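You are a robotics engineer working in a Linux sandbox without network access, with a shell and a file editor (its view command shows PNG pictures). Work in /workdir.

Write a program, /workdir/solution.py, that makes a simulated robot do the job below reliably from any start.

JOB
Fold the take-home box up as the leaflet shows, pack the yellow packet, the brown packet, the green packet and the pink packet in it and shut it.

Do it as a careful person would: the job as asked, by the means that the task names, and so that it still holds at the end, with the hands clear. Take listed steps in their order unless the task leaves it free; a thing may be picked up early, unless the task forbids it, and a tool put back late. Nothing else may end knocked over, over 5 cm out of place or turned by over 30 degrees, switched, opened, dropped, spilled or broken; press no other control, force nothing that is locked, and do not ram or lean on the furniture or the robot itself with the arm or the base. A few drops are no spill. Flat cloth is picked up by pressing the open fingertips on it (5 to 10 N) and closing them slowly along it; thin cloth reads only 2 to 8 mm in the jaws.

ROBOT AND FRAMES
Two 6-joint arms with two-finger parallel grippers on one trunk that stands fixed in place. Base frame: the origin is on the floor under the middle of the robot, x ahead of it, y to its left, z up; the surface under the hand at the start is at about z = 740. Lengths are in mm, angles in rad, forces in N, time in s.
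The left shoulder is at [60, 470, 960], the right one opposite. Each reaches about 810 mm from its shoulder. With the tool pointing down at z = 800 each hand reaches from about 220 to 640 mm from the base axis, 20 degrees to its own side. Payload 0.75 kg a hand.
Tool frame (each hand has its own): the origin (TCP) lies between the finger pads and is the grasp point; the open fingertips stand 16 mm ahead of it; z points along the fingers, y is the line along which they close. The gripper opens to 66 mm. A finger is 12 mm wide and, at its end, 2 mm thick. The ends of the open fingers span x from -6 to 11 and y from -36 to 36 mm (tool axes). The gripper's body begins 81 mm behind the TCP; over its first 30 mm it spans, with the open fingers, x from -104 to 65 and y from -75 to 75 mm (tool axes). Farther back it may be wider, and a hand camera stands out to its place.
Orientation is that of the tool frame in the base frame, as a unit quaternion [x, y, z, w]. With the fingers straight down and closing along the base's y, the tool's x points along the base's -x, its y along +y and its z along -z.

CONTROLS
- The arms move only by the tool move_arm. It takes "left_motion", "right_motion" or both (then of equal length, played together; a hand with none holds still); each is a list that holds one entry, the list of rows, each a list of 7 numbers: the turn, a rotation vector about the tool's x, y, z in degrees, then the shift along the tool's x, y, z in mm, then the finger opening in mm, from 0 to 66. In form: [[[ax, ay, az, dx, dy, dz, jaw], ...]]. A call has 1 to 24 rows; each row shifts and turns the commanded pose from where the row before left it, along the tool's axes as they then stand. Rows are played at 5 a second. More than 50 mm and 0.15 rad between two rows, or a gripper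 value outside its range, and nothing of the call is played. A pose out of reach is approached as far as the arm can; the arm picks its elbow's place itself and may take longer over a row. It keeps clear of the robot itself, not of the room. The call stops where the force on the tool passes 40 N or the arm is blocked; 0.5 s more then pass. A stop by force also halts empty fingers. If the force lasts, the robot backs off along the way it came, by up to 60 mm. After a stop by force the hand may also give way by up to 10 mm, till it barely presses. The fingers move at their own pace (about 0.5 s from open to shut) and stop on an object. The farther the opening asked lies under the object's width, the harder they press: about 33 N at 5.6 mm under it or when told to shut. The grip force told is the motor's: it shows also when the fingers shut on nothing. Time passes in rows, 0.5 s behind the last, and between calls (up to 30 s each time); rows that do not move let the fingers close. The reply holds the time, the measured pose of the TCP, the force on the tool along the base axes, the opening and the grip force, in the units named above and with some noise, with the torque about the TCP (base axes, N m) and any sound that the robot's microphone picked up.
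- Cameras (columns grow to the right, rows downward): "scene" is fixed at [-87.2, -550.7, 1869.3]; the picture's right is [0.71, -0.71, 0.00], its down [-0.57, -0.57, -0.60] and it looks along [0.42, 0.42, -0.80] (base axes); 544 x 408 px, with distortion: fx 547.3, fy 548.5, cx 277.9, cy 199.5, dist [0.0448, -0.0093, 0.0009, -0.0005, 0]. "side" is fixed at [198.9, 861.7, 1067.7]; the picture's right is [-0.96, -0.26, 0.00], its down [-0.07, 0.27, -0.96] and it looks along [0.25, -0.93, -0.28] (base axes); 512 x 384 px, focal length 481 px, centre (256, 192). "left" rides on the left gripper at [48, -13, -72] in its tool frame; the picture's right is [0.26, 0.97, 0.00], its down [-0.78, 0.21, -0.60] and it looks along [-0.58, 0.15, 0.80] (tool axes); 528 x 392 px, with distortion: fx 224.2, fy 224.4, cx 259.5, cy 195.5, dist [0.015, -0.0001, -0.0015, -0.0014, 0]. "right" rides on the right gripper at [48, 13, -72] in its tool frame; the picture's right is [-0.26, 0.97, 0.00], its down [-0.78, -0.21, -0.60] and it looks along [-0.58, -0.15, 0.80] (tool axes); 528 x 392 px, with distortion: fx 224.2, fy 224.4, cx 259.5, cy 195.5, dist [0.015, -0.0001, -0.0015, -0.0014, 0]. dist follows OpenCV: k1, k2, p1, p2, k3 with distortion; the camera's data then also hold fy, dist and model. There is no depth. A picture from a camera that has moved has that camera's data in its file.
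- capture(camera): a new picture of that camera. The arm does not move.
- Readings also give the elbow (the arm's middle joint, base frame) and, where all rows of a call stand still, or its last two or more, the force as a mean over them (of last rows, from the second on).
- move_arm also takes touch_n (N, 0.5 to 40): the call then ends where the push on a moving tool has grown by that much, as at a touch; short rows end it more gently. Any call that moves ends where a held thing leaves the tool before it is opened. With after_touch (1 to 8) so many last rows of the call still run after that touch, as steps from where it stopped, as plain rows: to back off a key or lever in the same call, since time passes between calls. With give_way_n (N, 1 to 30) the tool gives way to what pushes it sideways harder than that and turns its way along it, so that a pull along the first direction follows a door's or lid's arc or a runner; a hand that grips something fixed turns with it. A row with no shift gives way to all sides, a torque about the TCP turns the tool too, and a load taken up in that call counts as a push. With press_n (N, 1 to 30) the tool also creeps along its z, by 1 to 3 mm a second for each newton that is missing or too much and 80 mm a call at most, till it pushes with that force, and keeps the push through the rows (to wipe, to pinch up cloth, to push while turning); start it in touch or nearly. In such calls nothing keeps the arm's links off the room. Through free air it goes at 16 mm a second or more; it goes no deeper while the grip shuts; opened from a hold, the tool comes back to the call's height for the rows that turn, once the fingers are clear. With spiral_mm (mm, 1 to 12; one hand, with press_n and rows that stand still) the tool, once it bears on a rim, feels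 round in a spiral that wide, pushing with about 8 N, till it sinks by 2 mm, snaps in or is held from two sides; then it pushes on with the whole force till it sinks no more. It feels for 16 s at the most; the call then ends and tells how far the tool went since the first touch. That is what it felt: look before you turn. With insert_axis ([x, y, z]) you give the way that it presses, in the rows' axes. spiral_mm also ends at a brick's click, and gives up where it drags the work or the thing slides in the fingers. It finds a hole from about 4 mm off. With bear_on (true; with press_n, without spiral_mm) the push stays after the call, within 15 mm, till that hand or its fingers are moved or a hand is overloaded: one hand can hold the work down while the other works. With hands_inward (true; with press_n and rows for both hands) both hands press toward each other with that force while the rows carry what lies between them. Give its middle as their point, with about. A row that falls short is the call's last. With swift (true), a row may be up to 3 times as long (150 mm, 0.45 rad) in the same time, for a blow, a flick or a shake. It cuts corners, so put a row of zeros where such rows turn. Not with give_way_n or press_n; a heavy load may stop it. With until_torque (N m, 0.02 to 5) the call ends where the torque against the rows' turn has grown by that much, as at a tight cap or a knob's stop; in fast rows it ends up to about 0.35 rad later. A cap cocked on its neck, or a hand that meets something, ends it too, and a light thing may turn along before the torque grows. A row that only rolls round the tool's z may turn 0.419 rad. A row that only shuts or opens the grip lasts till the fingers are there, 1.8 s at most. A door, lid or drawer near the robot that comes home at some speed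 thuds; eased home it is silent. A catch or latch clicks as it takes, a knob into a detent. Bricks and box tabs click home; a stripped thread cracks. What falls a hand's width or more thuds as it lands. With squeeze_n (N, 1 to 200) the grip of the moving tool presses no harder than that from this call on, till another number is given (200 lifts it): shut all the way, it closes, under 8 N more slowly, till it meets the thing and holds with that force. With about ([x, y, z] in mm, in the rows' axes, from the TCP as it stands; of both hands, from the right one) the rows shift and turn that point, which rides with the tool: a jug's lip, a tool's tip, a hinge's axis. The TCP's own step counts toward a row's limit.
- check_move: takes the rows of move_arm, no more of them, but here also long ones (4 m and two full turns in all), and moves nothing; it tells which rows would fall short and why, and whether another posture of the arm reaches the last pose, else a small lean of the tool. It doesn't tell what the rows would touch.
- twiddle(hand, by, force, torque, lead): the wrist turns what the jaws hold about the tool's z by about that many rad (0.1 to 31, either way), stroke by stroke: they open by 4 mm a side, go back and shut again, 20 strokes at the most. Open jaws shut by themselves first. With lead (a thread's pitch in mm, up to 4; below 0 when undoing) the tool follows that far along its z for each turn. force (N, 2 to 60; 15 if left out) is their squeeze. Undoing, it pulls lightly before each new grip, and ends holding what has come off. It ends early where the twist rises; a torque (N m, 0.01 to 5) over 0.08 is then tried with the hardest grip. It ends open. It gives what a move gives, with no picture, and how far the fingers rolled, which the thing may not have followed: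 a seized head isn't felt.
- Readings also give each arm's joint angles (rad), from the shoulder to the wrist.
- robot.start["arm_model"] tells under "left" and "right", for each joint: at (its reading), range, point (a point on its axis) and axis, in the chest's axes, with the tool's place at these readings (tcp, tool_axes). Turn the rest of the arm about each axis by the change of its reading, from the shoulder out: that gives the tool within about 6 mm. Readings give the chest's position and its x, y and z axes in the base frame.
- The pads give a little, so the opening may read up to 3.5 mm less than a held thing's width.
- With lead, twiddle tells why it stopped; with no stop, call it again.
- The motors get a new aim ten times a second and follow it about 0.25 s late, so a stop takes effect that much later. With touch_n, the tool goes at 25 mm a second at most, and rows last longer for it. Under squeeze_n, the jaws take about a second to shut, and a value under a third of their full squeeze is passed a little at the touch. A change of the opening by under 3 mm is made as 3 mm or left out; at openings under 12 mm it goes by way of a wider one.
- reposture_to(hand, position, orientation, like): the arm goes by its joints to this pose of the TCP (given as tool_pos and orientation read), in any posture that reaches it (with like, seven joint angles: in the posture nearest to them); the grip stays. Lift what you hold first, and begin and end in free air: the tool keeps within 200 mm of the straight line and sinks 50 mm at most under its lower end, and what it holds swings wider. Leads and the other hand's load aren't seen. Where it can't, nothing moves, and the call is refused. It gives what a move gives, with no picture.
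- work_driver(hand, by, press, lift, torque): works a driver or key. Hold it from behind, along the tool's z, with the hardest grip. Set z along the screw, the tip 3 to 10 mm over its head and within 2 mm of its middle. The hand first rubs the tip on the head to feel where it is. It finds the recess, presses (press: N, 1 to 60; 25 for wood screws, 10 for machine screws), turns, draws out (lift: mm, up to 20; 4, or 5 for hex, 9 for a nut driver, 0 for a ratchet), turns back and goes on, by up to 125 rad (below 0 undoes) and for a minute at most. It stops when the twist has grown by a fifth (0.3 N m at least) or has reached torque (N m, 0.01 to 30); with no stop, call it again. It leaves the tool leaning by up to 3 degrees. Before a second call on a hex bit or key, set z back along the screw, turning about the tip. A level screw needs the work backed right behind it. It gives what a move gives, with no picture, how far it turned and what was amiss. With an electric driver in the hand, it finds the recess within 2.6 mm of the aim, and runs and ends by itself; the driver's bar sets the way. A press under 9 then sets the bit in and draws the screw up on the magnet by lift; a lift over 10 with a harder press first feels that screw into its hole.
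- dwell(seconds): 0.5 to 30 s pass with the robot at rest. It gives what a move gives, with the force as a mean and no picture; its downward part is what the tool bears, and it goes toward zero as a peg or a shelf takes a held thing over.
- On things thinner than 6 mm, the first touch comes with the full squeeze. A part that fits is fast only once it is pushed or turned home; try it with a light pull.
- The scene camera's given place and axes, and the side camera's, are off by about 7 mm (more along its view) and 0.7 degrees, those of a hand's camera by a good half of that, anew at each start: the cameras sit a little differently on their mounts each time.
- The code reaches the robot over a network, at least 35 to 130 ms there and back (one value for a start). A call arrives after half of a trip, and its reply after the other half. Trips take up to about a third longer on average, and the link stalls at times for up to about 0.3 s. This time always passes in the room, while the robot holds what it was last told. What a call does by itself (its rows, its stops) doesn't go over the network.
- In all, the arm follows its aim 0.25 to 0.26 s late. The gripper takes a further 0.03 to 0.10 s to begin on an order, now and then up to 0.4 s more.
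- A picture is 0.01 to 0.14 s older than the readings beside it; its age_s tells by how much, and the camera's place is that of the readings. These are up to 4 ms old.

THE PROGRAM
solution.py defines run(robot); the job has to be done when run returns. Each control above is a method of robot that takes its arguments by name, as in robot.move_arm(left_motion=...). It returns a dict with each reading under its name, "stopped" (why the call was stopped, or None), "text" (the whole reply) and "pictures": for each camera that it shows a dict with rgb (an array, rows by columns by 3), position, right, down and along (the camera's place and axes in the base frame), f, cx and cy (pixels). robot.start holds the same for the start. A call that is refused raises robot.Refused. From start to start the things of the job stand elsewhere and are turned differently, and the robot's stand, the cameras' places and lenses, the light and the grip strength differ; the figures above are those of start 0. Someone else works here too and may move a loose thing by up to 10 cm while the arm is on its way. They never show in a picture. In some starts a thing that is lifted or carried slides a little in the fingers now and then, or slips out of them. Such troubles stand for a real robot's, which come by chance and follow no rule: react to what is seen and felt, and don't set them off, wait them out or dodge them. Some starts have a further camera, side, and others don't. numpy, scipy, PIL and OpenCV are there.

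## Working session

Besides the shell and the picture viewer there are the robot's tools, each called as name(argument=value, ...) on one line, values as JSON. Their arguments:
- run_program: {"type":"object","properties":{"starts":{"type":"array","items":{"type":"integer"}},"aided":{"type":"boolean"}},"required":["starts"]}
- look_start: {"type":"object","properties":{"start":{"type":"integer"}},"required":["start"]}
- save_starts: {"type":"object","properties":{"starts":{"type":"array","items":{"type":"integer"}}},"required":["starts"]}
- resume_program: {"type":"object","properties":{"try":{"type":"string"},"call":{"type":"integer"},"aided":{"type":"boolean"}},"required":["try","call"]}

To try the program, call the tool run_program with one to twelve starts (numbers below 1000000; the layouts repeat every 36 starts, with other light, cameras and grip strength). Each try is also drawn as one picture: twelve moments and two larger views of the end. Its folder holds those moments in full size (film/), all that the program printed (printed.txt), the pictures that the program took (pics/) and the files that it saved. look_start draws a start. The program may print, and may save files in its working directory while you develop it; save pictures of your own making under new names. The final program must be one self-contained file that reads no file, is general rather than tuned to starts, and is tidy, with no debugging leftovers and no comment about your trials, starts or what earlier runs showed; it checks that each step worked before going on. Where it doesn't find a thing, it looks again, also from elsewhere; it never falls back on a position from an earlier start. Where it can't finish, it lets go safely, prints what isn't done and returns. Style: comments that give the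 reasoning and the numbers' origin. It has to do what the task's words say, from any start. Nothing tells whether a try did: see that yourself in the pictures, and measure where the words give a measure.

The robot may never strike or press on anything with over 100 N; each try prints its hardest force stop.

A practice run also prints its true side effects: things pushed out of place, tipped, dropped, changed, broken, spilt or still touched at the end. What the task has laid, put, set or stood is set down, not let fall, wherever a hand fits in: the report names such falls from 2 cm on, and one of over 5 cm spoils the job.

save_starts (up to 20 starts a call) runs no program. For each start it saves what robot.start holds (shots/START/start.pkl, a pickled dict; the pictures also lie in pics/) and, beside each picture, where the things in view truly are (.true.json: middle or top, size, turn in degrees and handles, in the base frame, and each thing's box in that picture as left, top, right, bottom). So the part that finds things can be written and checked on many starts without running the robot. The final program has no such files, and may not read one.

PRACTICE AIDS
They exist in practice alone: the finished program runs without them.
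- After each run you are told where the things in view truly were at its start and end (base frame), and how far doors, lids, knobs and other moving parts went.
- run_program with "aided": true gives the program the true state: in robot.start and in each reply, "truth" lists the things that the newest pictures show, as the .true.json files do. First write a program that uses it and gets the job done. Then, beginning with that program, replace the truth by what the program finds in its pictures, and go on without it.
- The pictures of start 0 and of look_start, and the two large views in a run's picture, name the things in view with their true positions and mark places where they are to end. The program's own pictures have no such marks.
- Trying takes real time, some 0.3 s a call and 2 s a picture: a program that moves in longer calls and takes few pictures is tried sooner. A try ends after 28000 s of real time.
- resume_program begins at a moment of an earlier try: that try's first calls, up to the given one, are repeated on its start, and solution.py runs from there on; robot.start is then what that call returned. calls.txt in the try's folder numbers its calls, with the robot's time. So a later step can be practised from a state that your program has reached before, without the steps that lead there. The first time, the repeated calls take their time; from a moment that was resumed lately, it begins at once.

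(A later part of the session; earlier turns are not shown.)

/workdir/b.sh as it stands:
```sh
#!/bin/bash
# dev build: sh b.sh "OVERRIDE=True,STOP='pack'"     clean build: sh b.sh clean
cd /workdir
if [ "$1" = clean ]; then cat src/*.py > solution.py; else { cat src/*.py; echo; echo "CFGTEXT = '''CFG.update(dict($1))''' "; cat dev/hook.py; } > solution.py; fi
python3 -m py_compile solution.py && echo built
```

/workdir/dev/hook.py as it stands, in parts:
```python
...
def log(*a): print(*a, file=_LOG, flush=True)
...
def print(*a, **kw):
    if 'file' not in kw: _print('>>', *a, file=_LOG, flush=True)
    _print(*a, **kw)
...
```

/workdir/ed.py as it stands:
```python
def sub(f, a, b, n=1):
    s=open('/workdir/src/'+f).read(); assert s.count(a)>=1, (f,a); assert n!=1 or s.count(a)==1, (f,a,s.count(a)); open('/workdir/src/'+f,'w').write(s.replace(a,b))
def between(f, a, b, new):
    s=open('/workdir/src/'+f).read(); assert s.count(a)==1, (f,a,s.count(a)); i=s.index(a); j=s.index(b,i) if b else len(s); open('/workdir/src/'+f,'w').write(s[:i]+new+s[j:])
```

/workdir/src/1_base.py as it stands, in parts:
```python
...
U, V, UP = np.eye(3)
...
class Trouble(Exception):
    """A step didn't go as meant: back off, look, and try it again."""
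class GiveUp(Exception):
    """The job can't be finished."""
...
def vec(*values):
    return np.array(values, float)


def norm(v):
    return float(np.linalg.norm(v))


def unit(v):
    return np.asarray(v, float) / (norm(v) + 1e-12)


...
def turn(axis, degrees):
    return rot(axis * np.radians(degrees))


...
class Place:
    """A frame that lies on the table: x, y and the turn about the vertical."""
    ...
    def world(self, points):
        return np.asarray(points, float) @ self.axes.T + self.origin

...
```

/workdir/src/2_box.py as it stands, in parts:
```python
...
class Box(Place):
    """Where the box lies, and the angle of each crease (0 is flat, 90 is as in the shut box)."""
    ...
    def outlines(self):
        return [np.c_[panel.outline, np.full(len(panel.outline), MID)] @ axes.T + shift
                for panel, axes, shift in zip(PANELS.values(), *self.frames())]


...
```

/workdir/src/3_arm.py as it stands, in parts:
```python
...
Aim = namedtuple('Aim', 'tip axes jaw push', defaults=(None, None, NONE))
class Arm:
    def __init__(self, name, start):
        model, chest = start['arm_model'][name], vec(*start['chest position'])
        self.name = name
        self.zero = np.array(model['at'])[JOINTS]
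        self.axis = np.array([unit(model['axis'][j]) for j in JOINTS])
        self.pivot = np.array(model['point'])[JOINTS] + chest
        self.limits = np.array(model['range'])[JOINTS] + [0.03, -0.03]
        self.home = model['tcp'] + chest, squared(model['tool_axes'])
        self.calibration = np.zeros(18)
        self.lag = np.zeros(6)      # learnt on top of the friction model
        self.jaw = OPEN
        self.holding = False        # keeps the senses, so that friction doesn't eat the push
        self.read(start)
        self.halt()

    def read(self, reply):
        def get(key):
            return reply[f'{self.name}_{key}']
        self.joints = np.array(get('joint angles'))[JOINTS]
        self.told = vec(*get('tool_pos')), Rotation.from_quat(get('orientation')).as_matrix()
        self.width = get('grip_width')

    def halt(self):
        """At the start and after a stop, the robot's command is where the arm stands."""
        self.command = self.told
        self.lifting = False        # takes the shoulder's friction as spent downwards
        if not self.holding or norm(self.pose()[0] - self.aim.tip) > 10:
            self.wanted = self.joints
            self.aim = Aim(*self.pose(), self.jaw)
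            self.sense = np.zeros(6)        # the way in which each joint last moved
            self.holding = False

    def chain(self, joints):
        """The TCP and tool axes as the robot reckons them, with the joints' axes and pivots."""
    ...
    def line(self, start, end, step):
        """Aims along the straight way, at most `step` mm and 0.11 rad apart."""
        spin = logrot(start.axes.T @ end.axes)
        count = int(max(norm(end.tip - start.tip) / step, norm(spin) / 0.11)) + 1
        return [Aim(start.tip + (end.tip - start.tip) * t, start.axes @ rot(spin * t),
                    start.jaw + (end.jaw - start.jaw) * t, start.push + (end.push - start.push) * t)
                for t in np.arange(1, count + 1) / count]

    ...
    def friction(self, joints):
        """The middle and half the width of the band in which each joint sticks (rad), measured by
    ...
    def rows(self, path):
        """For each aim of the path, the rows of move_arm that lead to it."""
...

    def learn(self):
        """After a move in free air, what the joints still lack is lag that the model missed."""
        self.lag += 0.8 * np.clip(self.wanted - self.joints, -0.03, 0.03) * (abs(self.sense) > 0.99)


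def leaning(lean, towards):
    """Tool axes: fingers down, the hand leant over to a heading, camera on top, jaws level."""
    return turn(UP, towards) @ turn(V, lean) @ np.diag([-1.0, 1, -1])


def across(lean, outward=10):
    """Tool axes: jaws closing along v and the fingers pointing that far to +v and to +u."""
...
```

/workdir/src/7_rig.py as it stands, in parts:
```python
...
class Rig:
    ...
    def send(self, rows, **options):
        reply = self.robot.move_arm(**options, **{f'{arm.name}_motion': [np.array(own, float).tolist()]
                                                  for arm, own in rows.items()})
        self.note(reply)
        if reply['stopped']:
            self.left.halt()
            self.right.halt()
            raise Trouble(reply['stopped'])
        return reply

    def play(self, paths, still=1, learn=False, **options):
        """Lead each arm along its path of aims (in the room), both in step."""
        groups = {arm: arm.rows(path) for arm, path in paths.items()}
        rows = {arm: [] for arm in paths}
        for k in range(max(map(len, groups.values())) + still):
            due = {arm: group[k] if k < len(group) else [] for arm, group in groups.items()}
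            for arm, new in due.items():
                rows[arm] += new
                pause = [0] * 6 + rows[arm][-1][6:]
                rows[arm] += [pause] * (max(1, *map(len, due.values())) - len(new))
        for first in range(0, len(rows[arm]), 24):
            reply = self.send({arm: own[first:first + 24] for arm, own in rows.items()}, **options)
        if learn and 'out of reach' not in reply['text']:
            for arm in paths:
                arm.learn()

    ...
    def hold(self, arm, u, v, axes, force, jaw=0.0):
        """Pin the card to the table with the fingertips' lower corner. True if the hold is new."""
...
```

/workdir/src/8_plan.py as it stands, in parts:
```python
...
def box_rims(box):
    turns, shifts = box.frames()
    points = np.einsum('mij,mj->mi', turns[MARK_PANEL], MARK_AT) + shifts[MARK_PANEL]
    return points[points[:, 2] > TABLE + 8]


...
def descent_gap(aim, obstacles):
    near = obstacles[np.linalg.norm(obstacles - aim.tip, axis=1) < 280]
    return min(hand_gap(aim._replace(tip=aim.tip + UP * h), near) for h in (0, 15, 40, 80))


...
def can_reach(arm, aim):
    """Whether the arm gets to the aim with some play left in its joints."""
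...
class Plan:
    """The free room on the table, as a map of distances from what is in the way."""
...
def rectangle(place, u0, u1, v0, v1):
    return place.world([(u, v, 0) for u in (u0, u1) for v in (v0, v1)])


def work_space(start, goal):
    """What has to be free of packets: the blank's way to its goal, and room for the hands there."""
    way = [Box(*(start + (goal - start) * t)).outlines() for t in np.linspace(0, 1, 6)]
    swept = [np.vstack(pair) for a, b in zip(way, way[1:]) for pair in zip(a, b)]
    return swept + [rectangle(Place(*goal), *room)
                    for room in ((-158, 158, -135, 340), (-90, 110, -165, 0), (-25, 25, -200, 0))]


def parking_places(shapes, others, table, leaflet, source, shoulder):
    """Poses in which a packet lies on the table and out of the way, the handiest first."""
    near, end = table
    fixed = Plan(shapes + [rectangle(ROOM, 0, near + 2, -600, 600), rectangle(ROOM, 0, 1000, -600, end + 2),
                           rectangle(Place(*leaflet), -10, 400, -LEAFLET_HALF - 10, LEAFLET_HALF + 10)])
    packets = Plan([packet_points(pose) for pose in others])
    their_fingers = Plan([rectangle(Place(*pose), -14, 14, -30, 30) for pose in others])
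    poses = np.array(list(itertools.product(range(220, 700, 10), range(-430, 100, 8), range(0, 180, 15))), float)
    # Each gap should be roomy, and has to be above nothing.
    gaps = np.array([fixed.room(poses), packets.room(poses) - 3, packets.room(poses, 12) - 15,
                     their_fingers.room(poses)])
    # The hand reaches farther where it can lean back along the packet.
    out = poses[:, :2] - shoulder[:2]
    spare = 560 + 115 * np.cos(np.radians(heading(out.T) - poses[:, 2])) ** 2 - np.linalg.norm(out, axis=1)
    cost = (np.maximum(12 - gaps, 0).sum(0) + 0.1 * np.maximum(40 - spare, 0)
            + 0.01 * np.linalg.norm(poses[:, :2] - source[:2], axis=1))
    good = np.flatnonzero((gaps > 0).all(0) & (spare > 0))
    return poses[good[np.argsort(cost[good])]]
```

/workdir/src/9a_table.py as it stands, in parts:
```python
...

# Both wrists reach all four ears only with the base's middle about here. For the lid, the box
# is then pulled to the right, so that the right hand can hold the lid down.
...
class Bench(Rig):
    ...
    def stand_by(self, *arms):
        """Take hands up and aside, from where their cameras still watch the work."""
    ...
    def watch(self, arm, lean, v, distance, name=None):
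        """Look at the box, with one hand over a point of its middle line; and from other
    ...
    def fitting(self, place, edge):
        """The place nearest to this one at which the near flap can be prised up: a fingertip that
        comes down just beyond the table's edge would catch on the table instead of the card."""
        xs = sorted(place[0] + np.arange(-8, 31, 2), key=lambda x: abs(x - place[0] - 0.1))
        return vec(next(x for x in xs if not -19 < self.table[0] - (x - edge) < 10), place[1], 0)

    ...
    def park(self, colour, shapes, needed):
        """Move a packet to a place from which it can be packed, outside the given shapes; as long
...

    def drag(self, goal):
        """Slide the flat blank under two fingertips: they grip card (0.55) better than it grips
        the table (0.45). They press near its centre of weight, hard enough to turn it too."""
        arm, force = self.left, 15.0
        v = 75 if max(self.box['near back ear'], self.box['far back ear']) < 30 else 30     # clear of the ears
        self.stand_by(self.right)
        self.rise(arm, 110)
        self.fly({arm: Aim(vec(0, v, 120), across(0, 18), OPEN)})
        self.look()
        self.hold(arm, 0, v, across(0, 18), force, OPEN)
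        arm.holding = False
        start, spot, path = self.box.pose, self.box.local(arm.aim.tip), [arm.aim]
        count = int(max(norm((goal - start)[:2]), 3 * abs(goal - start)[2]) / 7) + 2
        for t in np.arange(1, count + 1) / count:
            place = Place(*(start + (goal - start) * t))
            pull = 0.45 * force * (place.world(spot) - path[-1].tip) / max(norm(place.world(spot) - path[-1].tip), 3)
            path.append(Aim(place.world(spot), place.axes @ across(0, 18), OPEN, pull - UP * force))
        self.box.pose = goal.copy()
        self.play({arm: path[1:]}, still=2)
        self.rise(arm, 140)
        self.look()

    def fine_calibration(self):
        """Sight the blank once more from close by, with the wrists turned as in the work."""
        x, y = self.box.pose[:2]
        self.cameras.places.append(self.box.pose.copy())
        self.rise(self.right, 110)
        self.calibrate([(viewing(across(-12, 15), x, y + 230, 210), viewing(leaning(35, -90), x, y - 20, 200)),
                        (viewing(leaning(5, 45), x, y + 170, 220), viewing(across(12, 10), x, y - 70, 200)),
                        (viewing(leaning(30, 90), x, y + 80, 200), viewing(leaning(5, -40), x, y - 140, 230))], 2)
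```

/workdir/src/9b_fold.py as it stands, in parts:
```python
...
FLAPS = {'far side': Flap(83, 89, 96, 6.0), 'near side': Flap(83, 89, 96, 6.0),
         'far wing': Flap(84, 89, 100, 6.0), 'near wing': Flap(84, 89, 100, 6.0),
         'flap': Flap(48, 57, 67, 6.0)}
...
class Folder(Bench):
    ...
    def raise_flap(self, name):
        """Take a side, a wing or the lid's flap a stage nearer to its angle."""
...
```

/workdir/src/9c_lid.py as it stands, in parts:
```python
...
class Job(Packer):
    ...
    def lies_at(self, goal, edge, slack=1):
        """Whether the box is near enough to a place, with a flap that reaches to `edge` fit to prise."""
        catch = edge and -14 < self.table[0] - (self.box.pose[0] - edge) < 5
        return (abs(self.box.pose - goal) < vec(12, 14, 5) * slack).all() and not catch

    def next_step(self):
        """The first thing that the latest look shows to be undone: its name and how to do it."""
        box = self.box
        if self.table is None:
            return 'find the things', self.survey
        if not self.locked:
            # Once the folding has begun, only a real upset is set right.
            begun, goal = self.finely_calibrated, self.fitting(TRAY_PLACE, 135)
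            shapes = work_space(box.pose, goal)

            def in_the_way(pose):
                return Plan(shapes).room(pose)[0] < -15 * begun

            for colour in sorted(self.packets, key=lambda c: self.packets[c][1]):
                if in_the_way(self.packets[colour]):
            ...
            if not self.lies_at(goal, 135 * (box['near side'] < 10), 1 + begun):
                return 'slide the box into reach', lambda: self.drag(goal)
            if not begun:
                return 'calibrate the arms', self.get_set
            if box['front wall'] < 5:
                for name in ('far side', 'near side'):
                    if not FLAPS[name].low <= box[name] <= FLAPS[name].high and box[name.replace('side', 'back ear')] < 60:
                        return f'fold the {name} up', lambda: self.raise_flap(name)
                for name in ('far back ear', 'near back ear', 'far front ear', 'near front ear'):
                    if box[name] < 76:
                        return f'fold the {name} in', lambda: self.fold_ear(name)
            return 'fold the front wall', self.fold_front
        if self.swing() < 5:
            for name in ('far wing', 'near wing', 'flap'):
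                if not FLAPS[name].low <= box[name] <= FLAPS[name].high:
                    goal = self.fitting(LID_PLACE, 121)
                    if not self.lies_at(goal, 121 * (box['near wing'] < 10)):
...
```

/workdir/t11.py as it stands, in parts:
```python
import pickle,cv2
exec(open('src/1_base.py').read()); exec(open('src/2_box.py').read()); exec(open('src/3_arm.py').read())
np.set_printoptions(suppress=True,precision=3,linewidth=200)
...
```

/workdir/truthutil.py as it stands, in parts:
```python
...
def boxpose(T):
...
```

```bash
cd /workdir && cat > /tmp/e.py <<'EOF'
from ed import sub, between
# elbow limit, re-sync
sub('3_arm.py', """        self.home = model""", """        self.limits[2, 0] = 0.45    # a straighter elbow gains no reach, and may bend the wrong way
        self.home = model""")
sub('3_arm.py', """        self.command = self.told
        self.lifting""", """        self.command = self.told
        self.adrift = False         # the robot has cut the command short, by an unknown amount
        self.lifting""")
between('3_arm.py', "    def learn(self):", "def leaning(", '''    def learn(self):
        """After a move in free air, what the joints still lack is lag that the model missed;
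        unless the command was cut short, which then shows by where they are."""
        if self.adrift:
            middle, half = self.friction(self.joints)
            self.command, self.adrift = self.chain(self.joints + middle + half * self.sense)[:2], False
        else:
            self.lag += 0.8 * np.clip(self.wanted - self.joints, -0.02, 0.02) * (abs(self.sense) > 0.99)


''')
sub('3_arm.py', """        self.width = get('grip_width')
""", """        self.width = get('grip_width')
        self.adrift |= f'{self.name} hand out of reach' in reply.get('text', '')
""")
sub('3_arm.py', """        self.read(start)
        self.halt()""", """        self.adrift = False         # the robot has cut the command short, by an unknown amount
        self.read(start)
        self.halt()""")
sub('3_arm.py', """        self.command = self.told
        self.adrift = False         # the robot has cut the command short, by an unknown amount
""", """        self.command, self.adrift = self.told, False
""")
sub('7_rig.py', """            reply = self.send({arm: own[first:first + 24] for arm, own in rows.items()}, **options)
        if learn and 'out of reach' not in reply['text']:
""", """            self.send({arm: own[first:first + 24] for arm, own in rows.items()}, **options)
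        if learn:
""")
sub('7_rig.py', """            raise Trouble(reply['stopped'])
        return reply
""", """            raise Trouble(reply['stopped'])
""")
between('8_plan.py', "def work_space(", "def parking_places(", '''def work_space(*poses):
    """What has to be free of packets: the blank's way through these poses, and room for the
    hands at the last one."""
    way = [Box(*(a + (b - a) * t)).outlines() for a, b in zip(poses, poses[1:]) for t in np.linspace(0, 1, 6)]
    swept = [np.vstack(pair) for a, b in zip(way, way[1:]) for pair in zip(a, b)]
    return swept + [rectangle(Place(*poses[-1]), *room)
                    for room in ((-158, 158, -135, 340), (-90, 110, -165, 0), (-25, 25, -200, 0))]


BLANK_MIDDLE, BLANK_SPAN = vec(0, 68, 0), 150.0     # its centre of area, and its mean reach from it


def ways_to_drag(start, goal, edge):
    """Spots by which to drag the blank, best first, each with the pose in which that leaves it.

    Pulled at an arm r from its middle while that goes a way d, it turns by r x d / span ** 2.
    Where no spot gives enough of a turn it makes a detour: rather to the robot than to the
    leaflet, but not off the table's near edge."""
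    first, halfway = Place(*start), Place(*(start + goal) / 2)
    way = Place(*goal).world(BLANK_MIDDLE) - first.world(BLANK_MIDDLE)
    ways = []
    for spot in itertools.product(range(-60, 61, 10), range(-47, 254, 10), [0]):
        arm = halfway.axes @ (spot - BLANK_MIDDLE)
        lack = np.radians(goal[2] - start[2]) * BLANK_SPAN ** 2 - np.cross(arm, way)[2]
        detour = np.cross(UP, arm) * lack / (arm @ arm)
        end = Place(*(goal + detour))
        room = min(first.world(spot)[0], end.world(spot)[0], end.world(BLANK_MIDDLE)[0] - 25) - edge
        # Pulled from ahead of its middle it trails truly; pushed from behind it would swerve.
        cost = norm(detour) + 2 * max(detour[0], 0) + 0.1 * norm(arm - 50 * unit(way)) + 10 * max(25 - room, 0)
        ways.append((cost, vec(*spot), end.pose))
    return [way[1:] for way in sorted(ways, key=lambda way: way[0])]


''')
between('9a_table.py', "    def drag(self, goal):", "    def fine_calibration(", '''    def drag(self, goal):
        """Slide the blank under the fingertips: they grip card (0.55) better than it grips the
        table (0.45), though they creep on it by a tenth of the way."""
        arm, force, axes = self.left, 15.0, leaning(28, 105)
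        self.stand_by(self.right)
        self.watch(arm, 30, 60, 240)
        start, rims = self.box.pose, box_rims(self.box)
        for spot, end in ways_to_drag(start, goal, self.table[0]):
            first, last = (Aim(Place(*pose).world(spot), axes, 0) for pose in (start, end))
            if descent_gap(first, rims) > 8 and can_reach(arm, first) and can_reach(arm, last):
                break
        else:
            raise GiveUp('the box lies out of reach')
        self.hold(arm, *spot[:2], self.box.axes.T @ axes, force)
        arm.holding = False
        way = 1.08 * (last.tip - first.tip)
        pulling = arm.aim._replace(push=0.45 * force * unit(way) - UP * force)
        self.box.pose = end
        self.play({arm: [pulling] + arm.line(pulling, pulling._replace(tip=pulling.tip + way), 8)}, still=2)
        self.watch(arm, 30, 60, 240)

''')
between('9a_table.py', "# Both wrists reach all", "HUB =", '''# Where the middle of the box's base is to lie. For the near side it is farther off, or the left
# hand would meet the robot's body. Both wrists reach all four ears only at the second place. For
# the lid the box is pulled to the right, so that the right hand can hold the lid down.
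SIDE_PLACE, TRAY_PLACE, LID_PLACE = vec(402, 0, 0), vec(378, 0, 0), vec(388, -74, 0)
''')
between('9c_lid.py', "            # Once the folding has begun", "                for name in ('far back ear'", '''            first = box['near side'] < 45
            goal = self.fitting(SIDE_PLACE, 135) if first else TRAY_PLACE
            shapes = work_space(box.pose, goal, TRAY_PLACE)

            # Once the folding has begun, only a real upset is set right.
            def in_the_way(pose):
                return Plan(shapes).room(pose)[0] < -15 * self.finely_calibrated

            for colour in sorted(self.packets, key=lambda c: self.packets[c][1]):
                if in_the_way(self.packets[colour]):
                    return f'move the {colour} packet aside', lambda: self.park(colour, shapes, in_the_way)
            begun = box['near side' if first else 'far side'] > 10
            if not self.lies_at(goal, 135 * (first and not begun), 1 + begun):
                return 'slide the box into reach', lambda: self.drag(goal)
            if not self.finely_calibrated:
                return 'calibrate the arms', self.get_set
            if box['front wall'] < 5:
                for name in ('near side', 'far side'):
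                    if not FLAPS[name].low <= box[name] <= FLAPS[name].high and box[name.replace('side', 'back ear')] < 60:
                        return f'fold the {name} up', lambda: self.raise_flap(name)
''')
EOF
python3 /tmp/e.py && cat > t24.py <<'EOF'
from lib import *
from truthutil import *
import sys
for G in (130,150,175):
  out=[]
  for s in range(36):
    pose=np.array(boxpose(s),float)[:3]; goal=vec(402,0,0); n=0; log=[]
    while n<5 and not (abs(pose-goal)<[12,14,5]).all():
        spot,end=ways_to_drag(pose,goal,205 if pose[0]<430 else 290)[0]
        way=Place(*end).world(spot)-Place(*pose).world(spot)
        for k in range(100):
            P=Place(*pose); r=P.axes@(spot-BLANK_MIDDLE); d=way/100
            w=np.cross(r,d)[2]/(G*G+r@r); c=P.world(BLANK_MIDDLE)+d-w*np.cross(UP,r)
            yaw=pose[2]+np.degrees(w); o=c-turn(UP,yaw)@BLANK_MIDDLE; pose=vec(o[0],o[1],yaw)
        n+=1; log.append((spot[:2].astype(int).tolist(),np.round(pose).astype(int).tolist()))
    out.append(n)
    if G==150: print(s,np.round(boxpose(s)[:3]),log)
  print(G,out)
EOF
grep -n "def " truthutil.py; python3 t24.py
```

```text
2:def things(s):
10:def boxpose(T):Traceback (most recent call last):
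  File "/workdir/t24.py", line 7, in <module>
    pose=np.array(boxpose(s),float)[:3]; goal=vec(402,0,0); n=0; log=[]
                  ~~~~~~~^^^
  File "/workdir/truthutil.py", line 11, in boxpose
    b=T['take-home box']; ys=[]
      ~^^^^^^^^^^^^^^^^^
TypeError: 'int' object is not subscriptable
```

```bash
cd /workdir && cat truthutil.py; sed -i 's/boxpose(s)/boxpose(things(s)[0] if isinstance(things(s),tuple) else things(s))/g' t24.py; python3 t24.py
```

```text
import json,pickle,numpy as np
def things(s):
    T={};P=[]
    for c in ['scene','left','right','side']:
        for x in json.load(open(f'shots/{s}/pics/000_{c}.true.json'))['things']:
            if x['name']=='packet':
                if not any(p['centre']==x['centre'] for p in P): P.append(x)
            else: T[x['name']]=x
    return T,P
def boxpose(T):
    b=T['take-home box']; ys=[]
    for a,bb in [('left side','right side'),('left front ear','right front ear'),('left back ear','right back ear')]:
        if 'take-home box '+a in T and 'take-home box '+bb in T:
            for k in ['centre','pivot']:
                d=np.subtract(T['take-home box '+bb][k],T['take-home box '+a][k]); ys.append(np.arctan2(d[1],d[0]))
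    y=np.mean(ys) if ys else np.radians(b['yaw'])
    return np.array([b['centre'][0],b['centre'][1],y])
130 [1, 1, 1, 1, 1, 1, 1, 1, 1, 1, 1, 1, 1, 1, 1, 1, 1, 1, 1, 1, 1, 1, 1, 1, 1, 1, 1, 1, 1, 1, 1, 1, 1, 1, 1, 1]
0 [434.  80.  -0.] [([-20, 23], [399, 1, 0])]
1 [487. 174.   0.] [([-40, -17], [403, -1, 0])]
2 [465. 201.   0.] [([-20, 3], [402, 0, 0])]
3 [365.  58.  -0.] [([40, 3], [401, 0, 0])]
4 [410.  18.  -0.] [([-30, 13], [402, 0, 0])]
5 [420.  38.  -0.] [([-30, 13], [402, 0, 0])]
6 [509. 229.   0.] [([-30, 3], [402, 0, 0])]
7 [417. 167.  -0.] [([-10, -37], [402, 0, 0])]
8 [418.  69.   0.] [([-10, 23], [401, 0, 0])]
9 [374.  64.   0.] [([20, 23], [401, 0, 0])]
10 [476. 150.   0.] [([-30, 13], [396, 3, 0])]
11 [337. 132.   0.] [([30, 3], [399, -2, 0])]
12 [405. 101.  -0.] [([0, 73], [400, 0, 0])]
13 [482. 165.   0.] [([-40, -17], [403, -1, 0])]
14 [355.  68.  -0.] [([20, 33], [400, -1, 0])]
15 [430. 148.   0.] [([-10, 13], [400, 0, 0])]
16 [445.  35.  -0.] [([-30, 43], [403, -1, 0])]
17 [421. 106.  -0.] [([-10, 23], [400, 1, 0])]
18 [384.  -4.  -0.] [([30, 73], [402, 0, 0])]
19 [405.  61.   0.] [([0, 53], [402, 0, 0])]
20 [392.  44.   0.] [([10, 23], [401, 0, 0])]
21 [380. 170.   0.] [([10, -7], [402, 0, 0])]
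22 [427.  50.  -0.] [([-30, 13], [402, 0, 0])]
23 [448. 146.  -0.] [([-20, 13], [397, 2, 0])]
24 [459. 154.   0.] [([-20, 13], [401, 0, 0])]
25 [497. 193.   0.] [([-30, 13], [394, 5, 0])]
26 [354.  75.   0.] [([30, 23], [403, 1, 0])]
27 [489. 206.   0.] [([-10, 43], [402, 0, 0])]
28 [422. 109.   0.] [([-10, 13], [400, 0, 0])]
29 [417.  67.  -0.] [([-10, 33], [400, 0, 0])]
30 [422. 157.   0.] [([-10, -17], [402, 0, 0])]
31 [483. 201.  -0.] [([-20, 23], [396, 3, 0])]
32 [367. 197.   0.] [([10, 13], [400, 0, 0])]
33 [395.  68.   0.] [([10, -17], [402, 0, 0])]
34 [447.  12.  -0.] [([-60, 53], [402, 1, 0])]
35 [390. 108.   1.] [([10, -7], [402, 0, 0])]
150 [1, 1, 1, 1, 1, 1, 1, 1, 1, 1, 1, 1, 1, 1, 1, 1, 1, 1, 1, 1, 1, 1, 1, 1, 1, 1, 1, 1, 1, 1, 1, 1, 1, 1, 1, 1]
175 [1, 1, 1, 1, 1, 1, 1, 1, 1, 1, 1, 1, 1, 1, 1, 1, 1, 1, 1, 1, 1, 1, 1, 1, 1, 1, 1, 1, 1, 1, 1, 1, 1, 1, 1, 1]
```

```bash
cd /workdir && sed -i 's/pose=np.array(boxpose(things(s)\[0\] if isinstance(things(s),tuple) else things(s)),float)\[:3\];/pose=boxpose(things(s)[0])*[1,1,57.3]; p0=np.round(pose);/; s/print(s,np.round(.*),log)/print(s,p0,log)/' t24.py; python3 t24.py
```

```text
130 [1, 1, 1, 1, 1, 1, 1, 1, 1, 1, 1, 1, 1, 1, 2, 1, 1, 1, 1, 1, 1, 1, 1, 1, 1, 1, 1, 1, 1, 1, 1, 1, 1, 1, 1, 1]
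0 [434.  80.  -3.] [([-40, 3], [402, 0, 0])]
1 [487. 174.  22.] [([10, -7], [400, -1, 0])]
2 [465. 201.   9.] [([-10, -7], [399, 0, 0])]
3 [365.  58.  -2.] [([0, 43], [402, 0, 0])]
4 [410.  18. -13.] [([-60, 243], [401, 0, 0])]
5 [420.  38. -19.] [([-60, 213], [401, 0, 0])]
6 [509. 229.  21.] [([-10, -17], [403, 0, 1])]
7 [417. 167. -12.] [([-30, 43], [402, 1, 0])]
8 [418.  69.  12.] [([60, -17], [402, 0, 0])]
9 [374.  64.   9.] [([60, 63], [402, 2, 0])]
10 [476. 150.   2.] [([-30, 3], [395, 3, 0])]
11 [337. 132.   1.] [([20, 33], [403, 0, 0])]
12 [405. 101.  -4.] [([-20, -17], [399, 1, 0])]
13 [482. 165.  11.] [([-20, -17], [398, 1, 0])]
14 [355.  68. -26.] [([-60, -47], [421, -16, 0]), ([-40, 103], [401, -1, 0])]
15 [430. 148.  25.] [([50, -27], [402, 0, 0])]
16 [445.  35.  -3.] [([-60, 43], [402, 0, 0])]
17 [421. 106. -12.] [([-50, 43], [402, -1, 0])]
18 [384.  -4.  -4.] [([60, -47], [402, 0, 0])]
19 [405.  61.   7.] [([40, 13], [400, -2, 0])]
20 [392.  44.   4.] [([50, 13], [402, 0, 0])]
21 [380. 170.   8.] [([30, -27], [402, 0, 0])]
22 [427.  50. -13.] [([-50, 133], [401, -1, 0])]
23 [448. 146. -14.] [([-40, 53], [402, 0, 0])]
24 [459. 154.  19.] [([20, -7], [401, -1, 0])]
25 [497. 193.   6.] [([-30, -7], [396, 2, 0])]
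26 [354.  75.   5.] [([50, 33], [402, 1, 0])]
27 [489. 206.  20.] [([-10, -27], [397, 0, 0])]
28 [422. 109.  16.] [([50, 13], [401, -1, 0])]
29 [417.  67. -11.] [([-60, 83], [402, 1, 0])]
30 [422. 157.  19.] [([40, 13], [401, -1, 0])]
31 [483. 201. -12.] [([-50, -7], [400, 2, 0])]
32 [367. 197.  22.] [([50, 3], [402, 0, 0])]
33 [395.  68.   7.] [([50, -7], [402, 0, 0])]
34 [447.  12.  -1.] [([-60, 63], [402, 0, 0])]
35 [390. 108.  30.] [([60, 253], [416, -2, 1]), ([-60, 53], [402, 1, 0])]
150 [1, 1, 1, 1, 1, 1, 1, 1, 1, 1, 1, 1, 1, 1, 2, 1, 1, 1, 1, 1, 1, 1, 1, 1, 1, 1, 1, 1, 1, 1, 1, 1, 1, 1, 1, 2]
175 [1, 1, 1, 1, 1, 2, 1, 1, 1, 1, 1, 1, 1, 1, 2, 1, 1, 1, 1, 1, 1, 1, 1, 1, 1, 1, 1, 1, 1, 1, 1, 1, 1, 1, 1, 2]
```

```bash
cd /workdir && python3 - <<'EOF'
from ed import sub
sub('9c_lid.py', "< vec(12, 14, 5) * slack", "< vec(9, 14, 5) * slack")
sub('9a_table.py', "np.arange(-8, 31, 2)", "np.arange(-4, 31, 2)")
EOF
sh b.sh "MAX=5" && cat > sm.sh <<'EOF'
#!/bin/bash
# summary of a batch: notes, stops, odd looks, repeated steps
for d in runs/$1_start*; do echo "== $d: $(grep '^>> calls' $d/log.txt | cut -c4-170)"; grep '^STEP' $d/log.txt | sed 's/^STEP call [0-9]* t[0-9]* //; s/ |.*//' | sort | uniq -c | awk '{n=$1; $1=""; lim=1; if ($0 ~ /side up|wing up|flap up|raise the lid|box into/) lim=2; if ($0 ~ /front wall/) lim=3; if (n>lim) printf "   x%d%s;", n, $0} END {print ""}'; grep -E '^>> |!!|MISS' $d/log.txt | grep -vE "^>> calls|click|The box is folded" | cut -c1-150 | sed 's/the commanded.*//; s/(the readings.*//' | head -${2:-8}; done
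EOF
```

```text
built
```

run_program(starts=[1,2,4,5,10,11,12,13,14,15], aided=true)

```text
start 1: the program ran to its end; ended at 246 s after 173 calls; force stops 0; side effects: take home box is still touched; picture: runs/064_start1/film.png
truly, at the start (base frame, mm): take-home box middle [487.0, 174.0, 742.0], turned 22.0 degrees; packet middle [403.0, -132.0, 752.0], turned 56.0 degrees; take-home box inside top [487.0, 176.0, 743.0], turned 22.0 degrees; packet middle [477.0, -256.0, 752.0], turned 7.0 degrees; packet middle [603.0, -50.0, 752.0], turned -9.0 degrees; packet middle [642.0, -233.0, 752.0], turned -43.0 degrees; take-home box left side middle [382.0, 132.0, 742.0], turned to -0.0 degrees (shut 90.0, open 0.0); take-home box left back ear middle [343.0, 233.0, 742.0], turned to 0.0 degrees (shut 90.0, open 0.0); take-home box back wall middle [447.0, 275.0, 742.0], turned to -0.1 degrees (shut 90.0, open 0.0); take-home box left front ear middle [423.0, 30.0, 742.0], turned to -0.0 degrees (shut 90.0, open 0.0); take-home box left lid wing middle [312.0, 335.0, 741.0], turned to 0.0 degrees (shut 90.0, open 0.0); take-home box front wall middle [527.0, 73.0, 742.0], turned to -0.0 degrees (shut 90.0, open 0.0); take-home box lid middle [409.0, 371.0, 741.0], turned to 0.1 degrees (shut 90.0, open 0.0); take-home box wall top middle [536.0, 50.0, 742.0], turned to 0.0 degrees (shut 90.0, open 0.0); take-home box right side middle [592.0, 216.0, 742.0], turned to -0.0 degrees (shut 90.0, open 0.0); take-home box right back ear middle [552.0, 316.0, 742.0], turned to 0.0 degrees (shut 90.0, open 0.0)
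truly, at the end (base frame, mm): take-home box middle [398.0, -5.0, 741.0], turned 1.0 degrees; packet middle [584.0, -124.0, 752.0], turned -121.0 degrees; take-home box inside top [398.0, -4.0, 743.0], turned 1.0 degrees; packet middle [477.0, -256.0, 752.0], turned 7.0 degrees; packet middle [576.0, -304.0, 752.0], turned -1.0 degrees; packet middle [642.0, -233.0, 752.0], turned -43.0 degrees; take-home box front wall middle [399.0, -114.0, 742.0], turned to 0.1 degrees (shut 90.0, open 0.0); take-home box left side middle [306.0, -7.0, 763.0], turned to 89.7 degrees (shut 90.0, open 0.0); take-home box right side middle [511.0, -4.0, 742.0], turned to 0.5 degrees (shut 90.0, open 0.0); take-home box wall top middle [400.0, -139.0, 742.0], turned to 0.0 degrees (shut 90.0, open 0.0); take-home box back wall middle [397.0, 103.0, 741.0], turned to 0.1 degrees (shut 90.0, open 0.0); take-home box left front ear middle [293.0, -113.0, 763.0], turned to -33.2 degrees (shut 90.0, open 0.0); take-home box inner wall middle [400.0, -163.0, 742.0], turned to 0.0 degrees (shut 90.0, open 0.0); take-home box right front ear middle [512.0, -114.0, 742.0], turned to 0.0 degrees (shut 90.0, open 0.0); take-home box left back ear middle [292.0, 97.0, 763.0], turned to -33.2 degrees (shut 90.0, open 0.0); take-home box right back ear middle [510.0, 104.0, 742.0], turned to 0.3 degrees (shut 90.0, open 0.0)
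truly, parts that move: take-home box left side turns from 90 (shut) to 0 (open) degrees: -0 at the start, -0.5 to 157.6 on the way, 89.7 at the end; take-home box left back ear turns from 90 (shut) to 0 (open) degrees: 0 at the start, -68.1 to 0.4 on the way, -33.2 at the end; take-home box back wall turns from 90 (shut) to 0 (open) degrees: -0.1 at the start, -0.1 to 0.2 on the way, 0.1 at the end; take-home box left front ear turns from 90 (shut) to 0 (open) degrees: -0 at the start, -68.2 to 0.1 on the way, -33.2 at the end; take-home box left lid wing turns from 90 (shut) to 0 (open) degrees: 0 at the start, 0 to 0 on the way, 0 at the end; take-home box front wall turns from 90 (shut) to 0 (open) degrees: -0 at the start, -0 to 0.4 on the way, 0.1 at the end; take-home box lid turns from 90 (shut) to 0 (open) degrees: 0.1 at the start, -0.1 to 0.1 on the way, -0.1 at the end; take-home box wall top turns from 90 (shut) to 0 (open) degrees: 0 at the start, 0 to 0 on the way, 0 at the end
too many
STOPPED by hook
calls 173 t246 steps 13 last: slide the box into reach | T[398 -5 1] ns=90 nfe=-33 nbe=-33 fwg=1

start 2: the program ran to its end; ended at 92 s after 78 calls; force stops 0; side effects: none; picture: runs/064_start2/film.png
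truly, at the start (base frame, mm): take-home box middle [465.0, 201.0, 741.0], turned 9.0 degrees; packet middle [291.0, -172.0, 752.0], turned -93.0 degrees; take-home box inside top [465.0, 203.0, 743.0], turned 9.0 degrees; packet middle [395.0, -141.0, 752.0], turned 58.0 degrees; packet middle [484.0, -114.0, 752.0], turned -85.0 degrees; packet middle [620.0, -207.0, 752.0], turned -23.0 degrees; take-home box left side middle [353.0, 185.0, 741.0], turned to 0.0 degrees (shut 90.0, open 0.0); take-home box left front ear middle [370.0, 75.0, 741.0], turned to -0.0 degrees (shut 90.0, open 0.0); take-home box left back ear middle [338.0, 291.0, 741.0], turned to 0.0 degrees (shut 90.0, open 0.0); take-home box front wall middle [481.0, 94.0, 741.0], turned to -0.0 degrees (shut 90.0, open 0.0); take-home box back wall middle [449.0, 308.0, 741.0], turned to -0.0 degrees (shut 90.0, open 0.0); take-home box wall top middle [485.0, 70.0, 741.0], turned to -0.0 degrees (shut 90.0, open 0.0); take-home box inner wall middle [489.0, 46.0, 741.0], turned to 0.0 degrees (shut 90.0, open 0.0); take-home box right side middle [577.0, 218.0, 741.0], turned to 0.0 degrees (shut 90.0, open 0.0); take-home box left lid wing middle [331.0, 398.0, 741.0], turned to 0.0 degrees (shut 90.0, open 0.0); take-home box right front ear middle [593.0, 109.0, 741.0], turned to -0.0 degrees (shut 90.0, open 0.0)
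truly, at the end (base frame, mm): take-home box middle [465.0, 201.0, 741.0], turned 9.0 degrees; packet middle [405.0, -242.0, 752.0], turned 180.0 degrees; take-home box inside top [465.0, 203.0, 743.0], turned 9.0 degrees; packet middle [568.0, -254.0, 752.0], turned 0.0 degrees; packet middle [484.0, -114.0, 752.0], turned -85.0 degrees; packet middle [620.0, -207.0, 752.0], turned -23.0 degrees; take-home box left back ear middle [338.0, 291.0, 741.0], turned to 0.0 degrees (shut 90.0, open 0.0); take-home box left lid wing middle [331.0, 398.0, 741.0], turned to 0.0 degrees (shut 90.0, open 0.0); take-home box back wall middle [449.0, 308.0, 741.0], turned to -0.0 degrees (shut 90.0, open 0.0); take-home box lid middle [434.0, 410.0, 741.0], turned to 0.0 degrees (shut 90.0, open 0.0); take-home box left side middle [353.0, 185.0, 741.0], turned to 0.0 degrees (shut 90.0, open 0.0); take-home box lid flap middle [419.0, 508.0, 741.0], turned to 0.0 degrees (shut 90.0, open 0.0); take-home box right back ear middle [561.0, 325.0, 741.0], turned to 0.0 degrees (shut 90.0, open 0.0); take-home box right lid wing middle [536.0, 429.0, 741.0], turned to 0.0 degrees (shut 90.0, open 0.0); take-home box left front ear middle [370.0, 75.0, 741.0], turned to -0.0 degrees (shut 90.0, open 0.0); take-home box right side middle [577.0, 218.0, 741.0], turned to 0.0 degrees (shut 90.0, open 0.0)
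truly, parts that move: take-home box left side turns from 90 (shut) to 0 (open) degrees: 0 at the start, 0 to 0 on the way, 0 at the end; take-home box left front ear turns from 90 (shut) to 0 (open) degrees: -0 at the start, -0 to -0 on the way, -0 at the end; take-home box left back ear turns from 90 (shut) to 0 (open) degrees: 0 at the start, 0 to 0 on the way, 0 at the end; take-home box front wall turns from 90 (shut) to 0 (open) degrees: -0 at the start, -0 to -0 on the way, -0 at the end; take-home box back wall turns from 90 (shut) to 0 (open) degrees: -0 at the start, -0 to -0 on the way, -0 at the end; take-home box wall top turns from 90 (shut) to 0 (open) degrees: -0 at the start, -0 to -0 on the way, -0 at the end; take-home box inner wall turns from 90 (shut) to 0 (open) degrees: 0 at the start, 0 to 0 on the way, 0 at the end; take-home box right side turns from 90 (shut) to 0 (open) degrees: 0 at the start, 0 to 0 on the way, 0 at the end
Trouble when trying to move the green packet aside: no way to move the green packet aside
Trouble when trying to move the green packet aside: no way to move the green packet aside
Trouble when trying to move the green packet aside: no way to move the green packet aside
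Trouble when trying to move the green packet aside: no way to move the green packet aside
Trouble when trying to move the green packet aside: no way to move the green packet aside
too many
STOPPED by hook
calls 78 t92 steps 9 last: move the green packet aside | T[465 201 9]

start 4: the program ran to its end; ended at 910 s after 560 calls; force stops 0; side effects: none; picture: runs/064_start4/film.png
truly, at the start (base frame, mm): take-home box middle [410.0, 18.0, 741.0], turned -13.0 degrees; packet middle [335.0, -197.0, 752.0], turned -43.0 degrees; take-home box inside top [411.0, 20.0, 743.0], turned -13.0 degrees; packet middle [651.0, -268.0, 752.0], turned 81.0 degrees; packet middle [486.0, -258.0, 752.0], turned 91.0 degrees; packet middle [561.0, -261.0, 752.0], turned -85.0 degrees; take-home box left side middle [300.0, 43.0, 741.0], turned to 0.0 degrees (shut 90.0, open 0.0); take-home box inner wall middle [375.0, -136.0, 741.0], turned to 0.0 degrees (shut 90.0, open 0.0); take-home box left back ear middle [324.0, 148.0, 741.0], turned to 0.0 degrees (shut 90.0, open 0.0); take-home box back wall middle [434.0, 123.0, 741.0], turned to -0.0 degrees (shut 90.0, open 0.0); take-home box wall top middle [381.0, -112.0, 741.0], turned to -0.0 degrees (shut 90.0, open 0.0); take-home box left front ear middle [276.0, -65.0, 741.0], turned to -0.0 degrees (shut 90.0, open 0.0); take-home box front wall middle [386.0, -88.0, 741.0], turned to -0.0 degrees (shut 90.0, open 0.0); take-home box right front ear middle [496.0, -115.0, 741.0], turned to -0.0 degrees (shut 90.0, open 0.0); take-home box right side middle [521.0, -7.0, 741.0], turned to 0.0 degrees (shut 90.0, open 0.0); take-home box right back ear middle [544.0, 98.0, 741.0], turned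 to 0.0 degrees (shut 90.0, open 0.0)
truly, at the end (base frame, mm): take-home box middle [391.0, -89.0, 741.0], turned -2.0 degrees; packet middle [454.0, -86.0, 755.0], turned -91.0 degrees; take-home box inside top [391.0, -88.0, 743.0], turned -2.0 degrees; packet middle [419.0, -85.0, 755.0], turned 89.0 degrees; packet middle [376.0, -84.0, 755.0], turned 88.0 degrees; packet middle [336.0, -84.0, 755.0], turned -91.0 degrees; take-home box wall top middle [387.0, -173.0, 784.0], turned to 90.9 degrees (shut 90.0, open 0.0); take-home box front wall middle [387.0, -176.0, 763.0], turned to 89.3 degrees (shut 90.0, open 0.0); take-home box inner wall middle [388.0, -169.0, 763.0], turned to 88.1 degrees (shut 90.0, open 0.0); take-home box right front ear middle [452.0, -175.0, 763.0], turned to 89.5 degrees (shut 90.0, open 0.0); take-home box lid flap middle [388.0, -164.0, 761.0], turned to 84.4 degrees (shut 90.0, open 0.0); take-home box left front ear middle [323.0, -170.0, 763.0], turned to 89.5 degrees (shut 90.0, open 0.0); take-home box lid middle [391.0, -82.0, 781.0], turned to 95.1 degrees (shut 90.0, open 0.0); take-home box right side middle [482.0, -93.0, 763.0], turned to 90.1 degrees (shut 90.0, open 0.0); take-home box right lid wing middle [477.0, -88.0, 765.0], turned to 91.4 degrees (shut 90.0, open 0.0); take-home box left side middle [299.0, -86.0, 763.0], turned to 89.6 degrees (shut 90.0, open 0.0)
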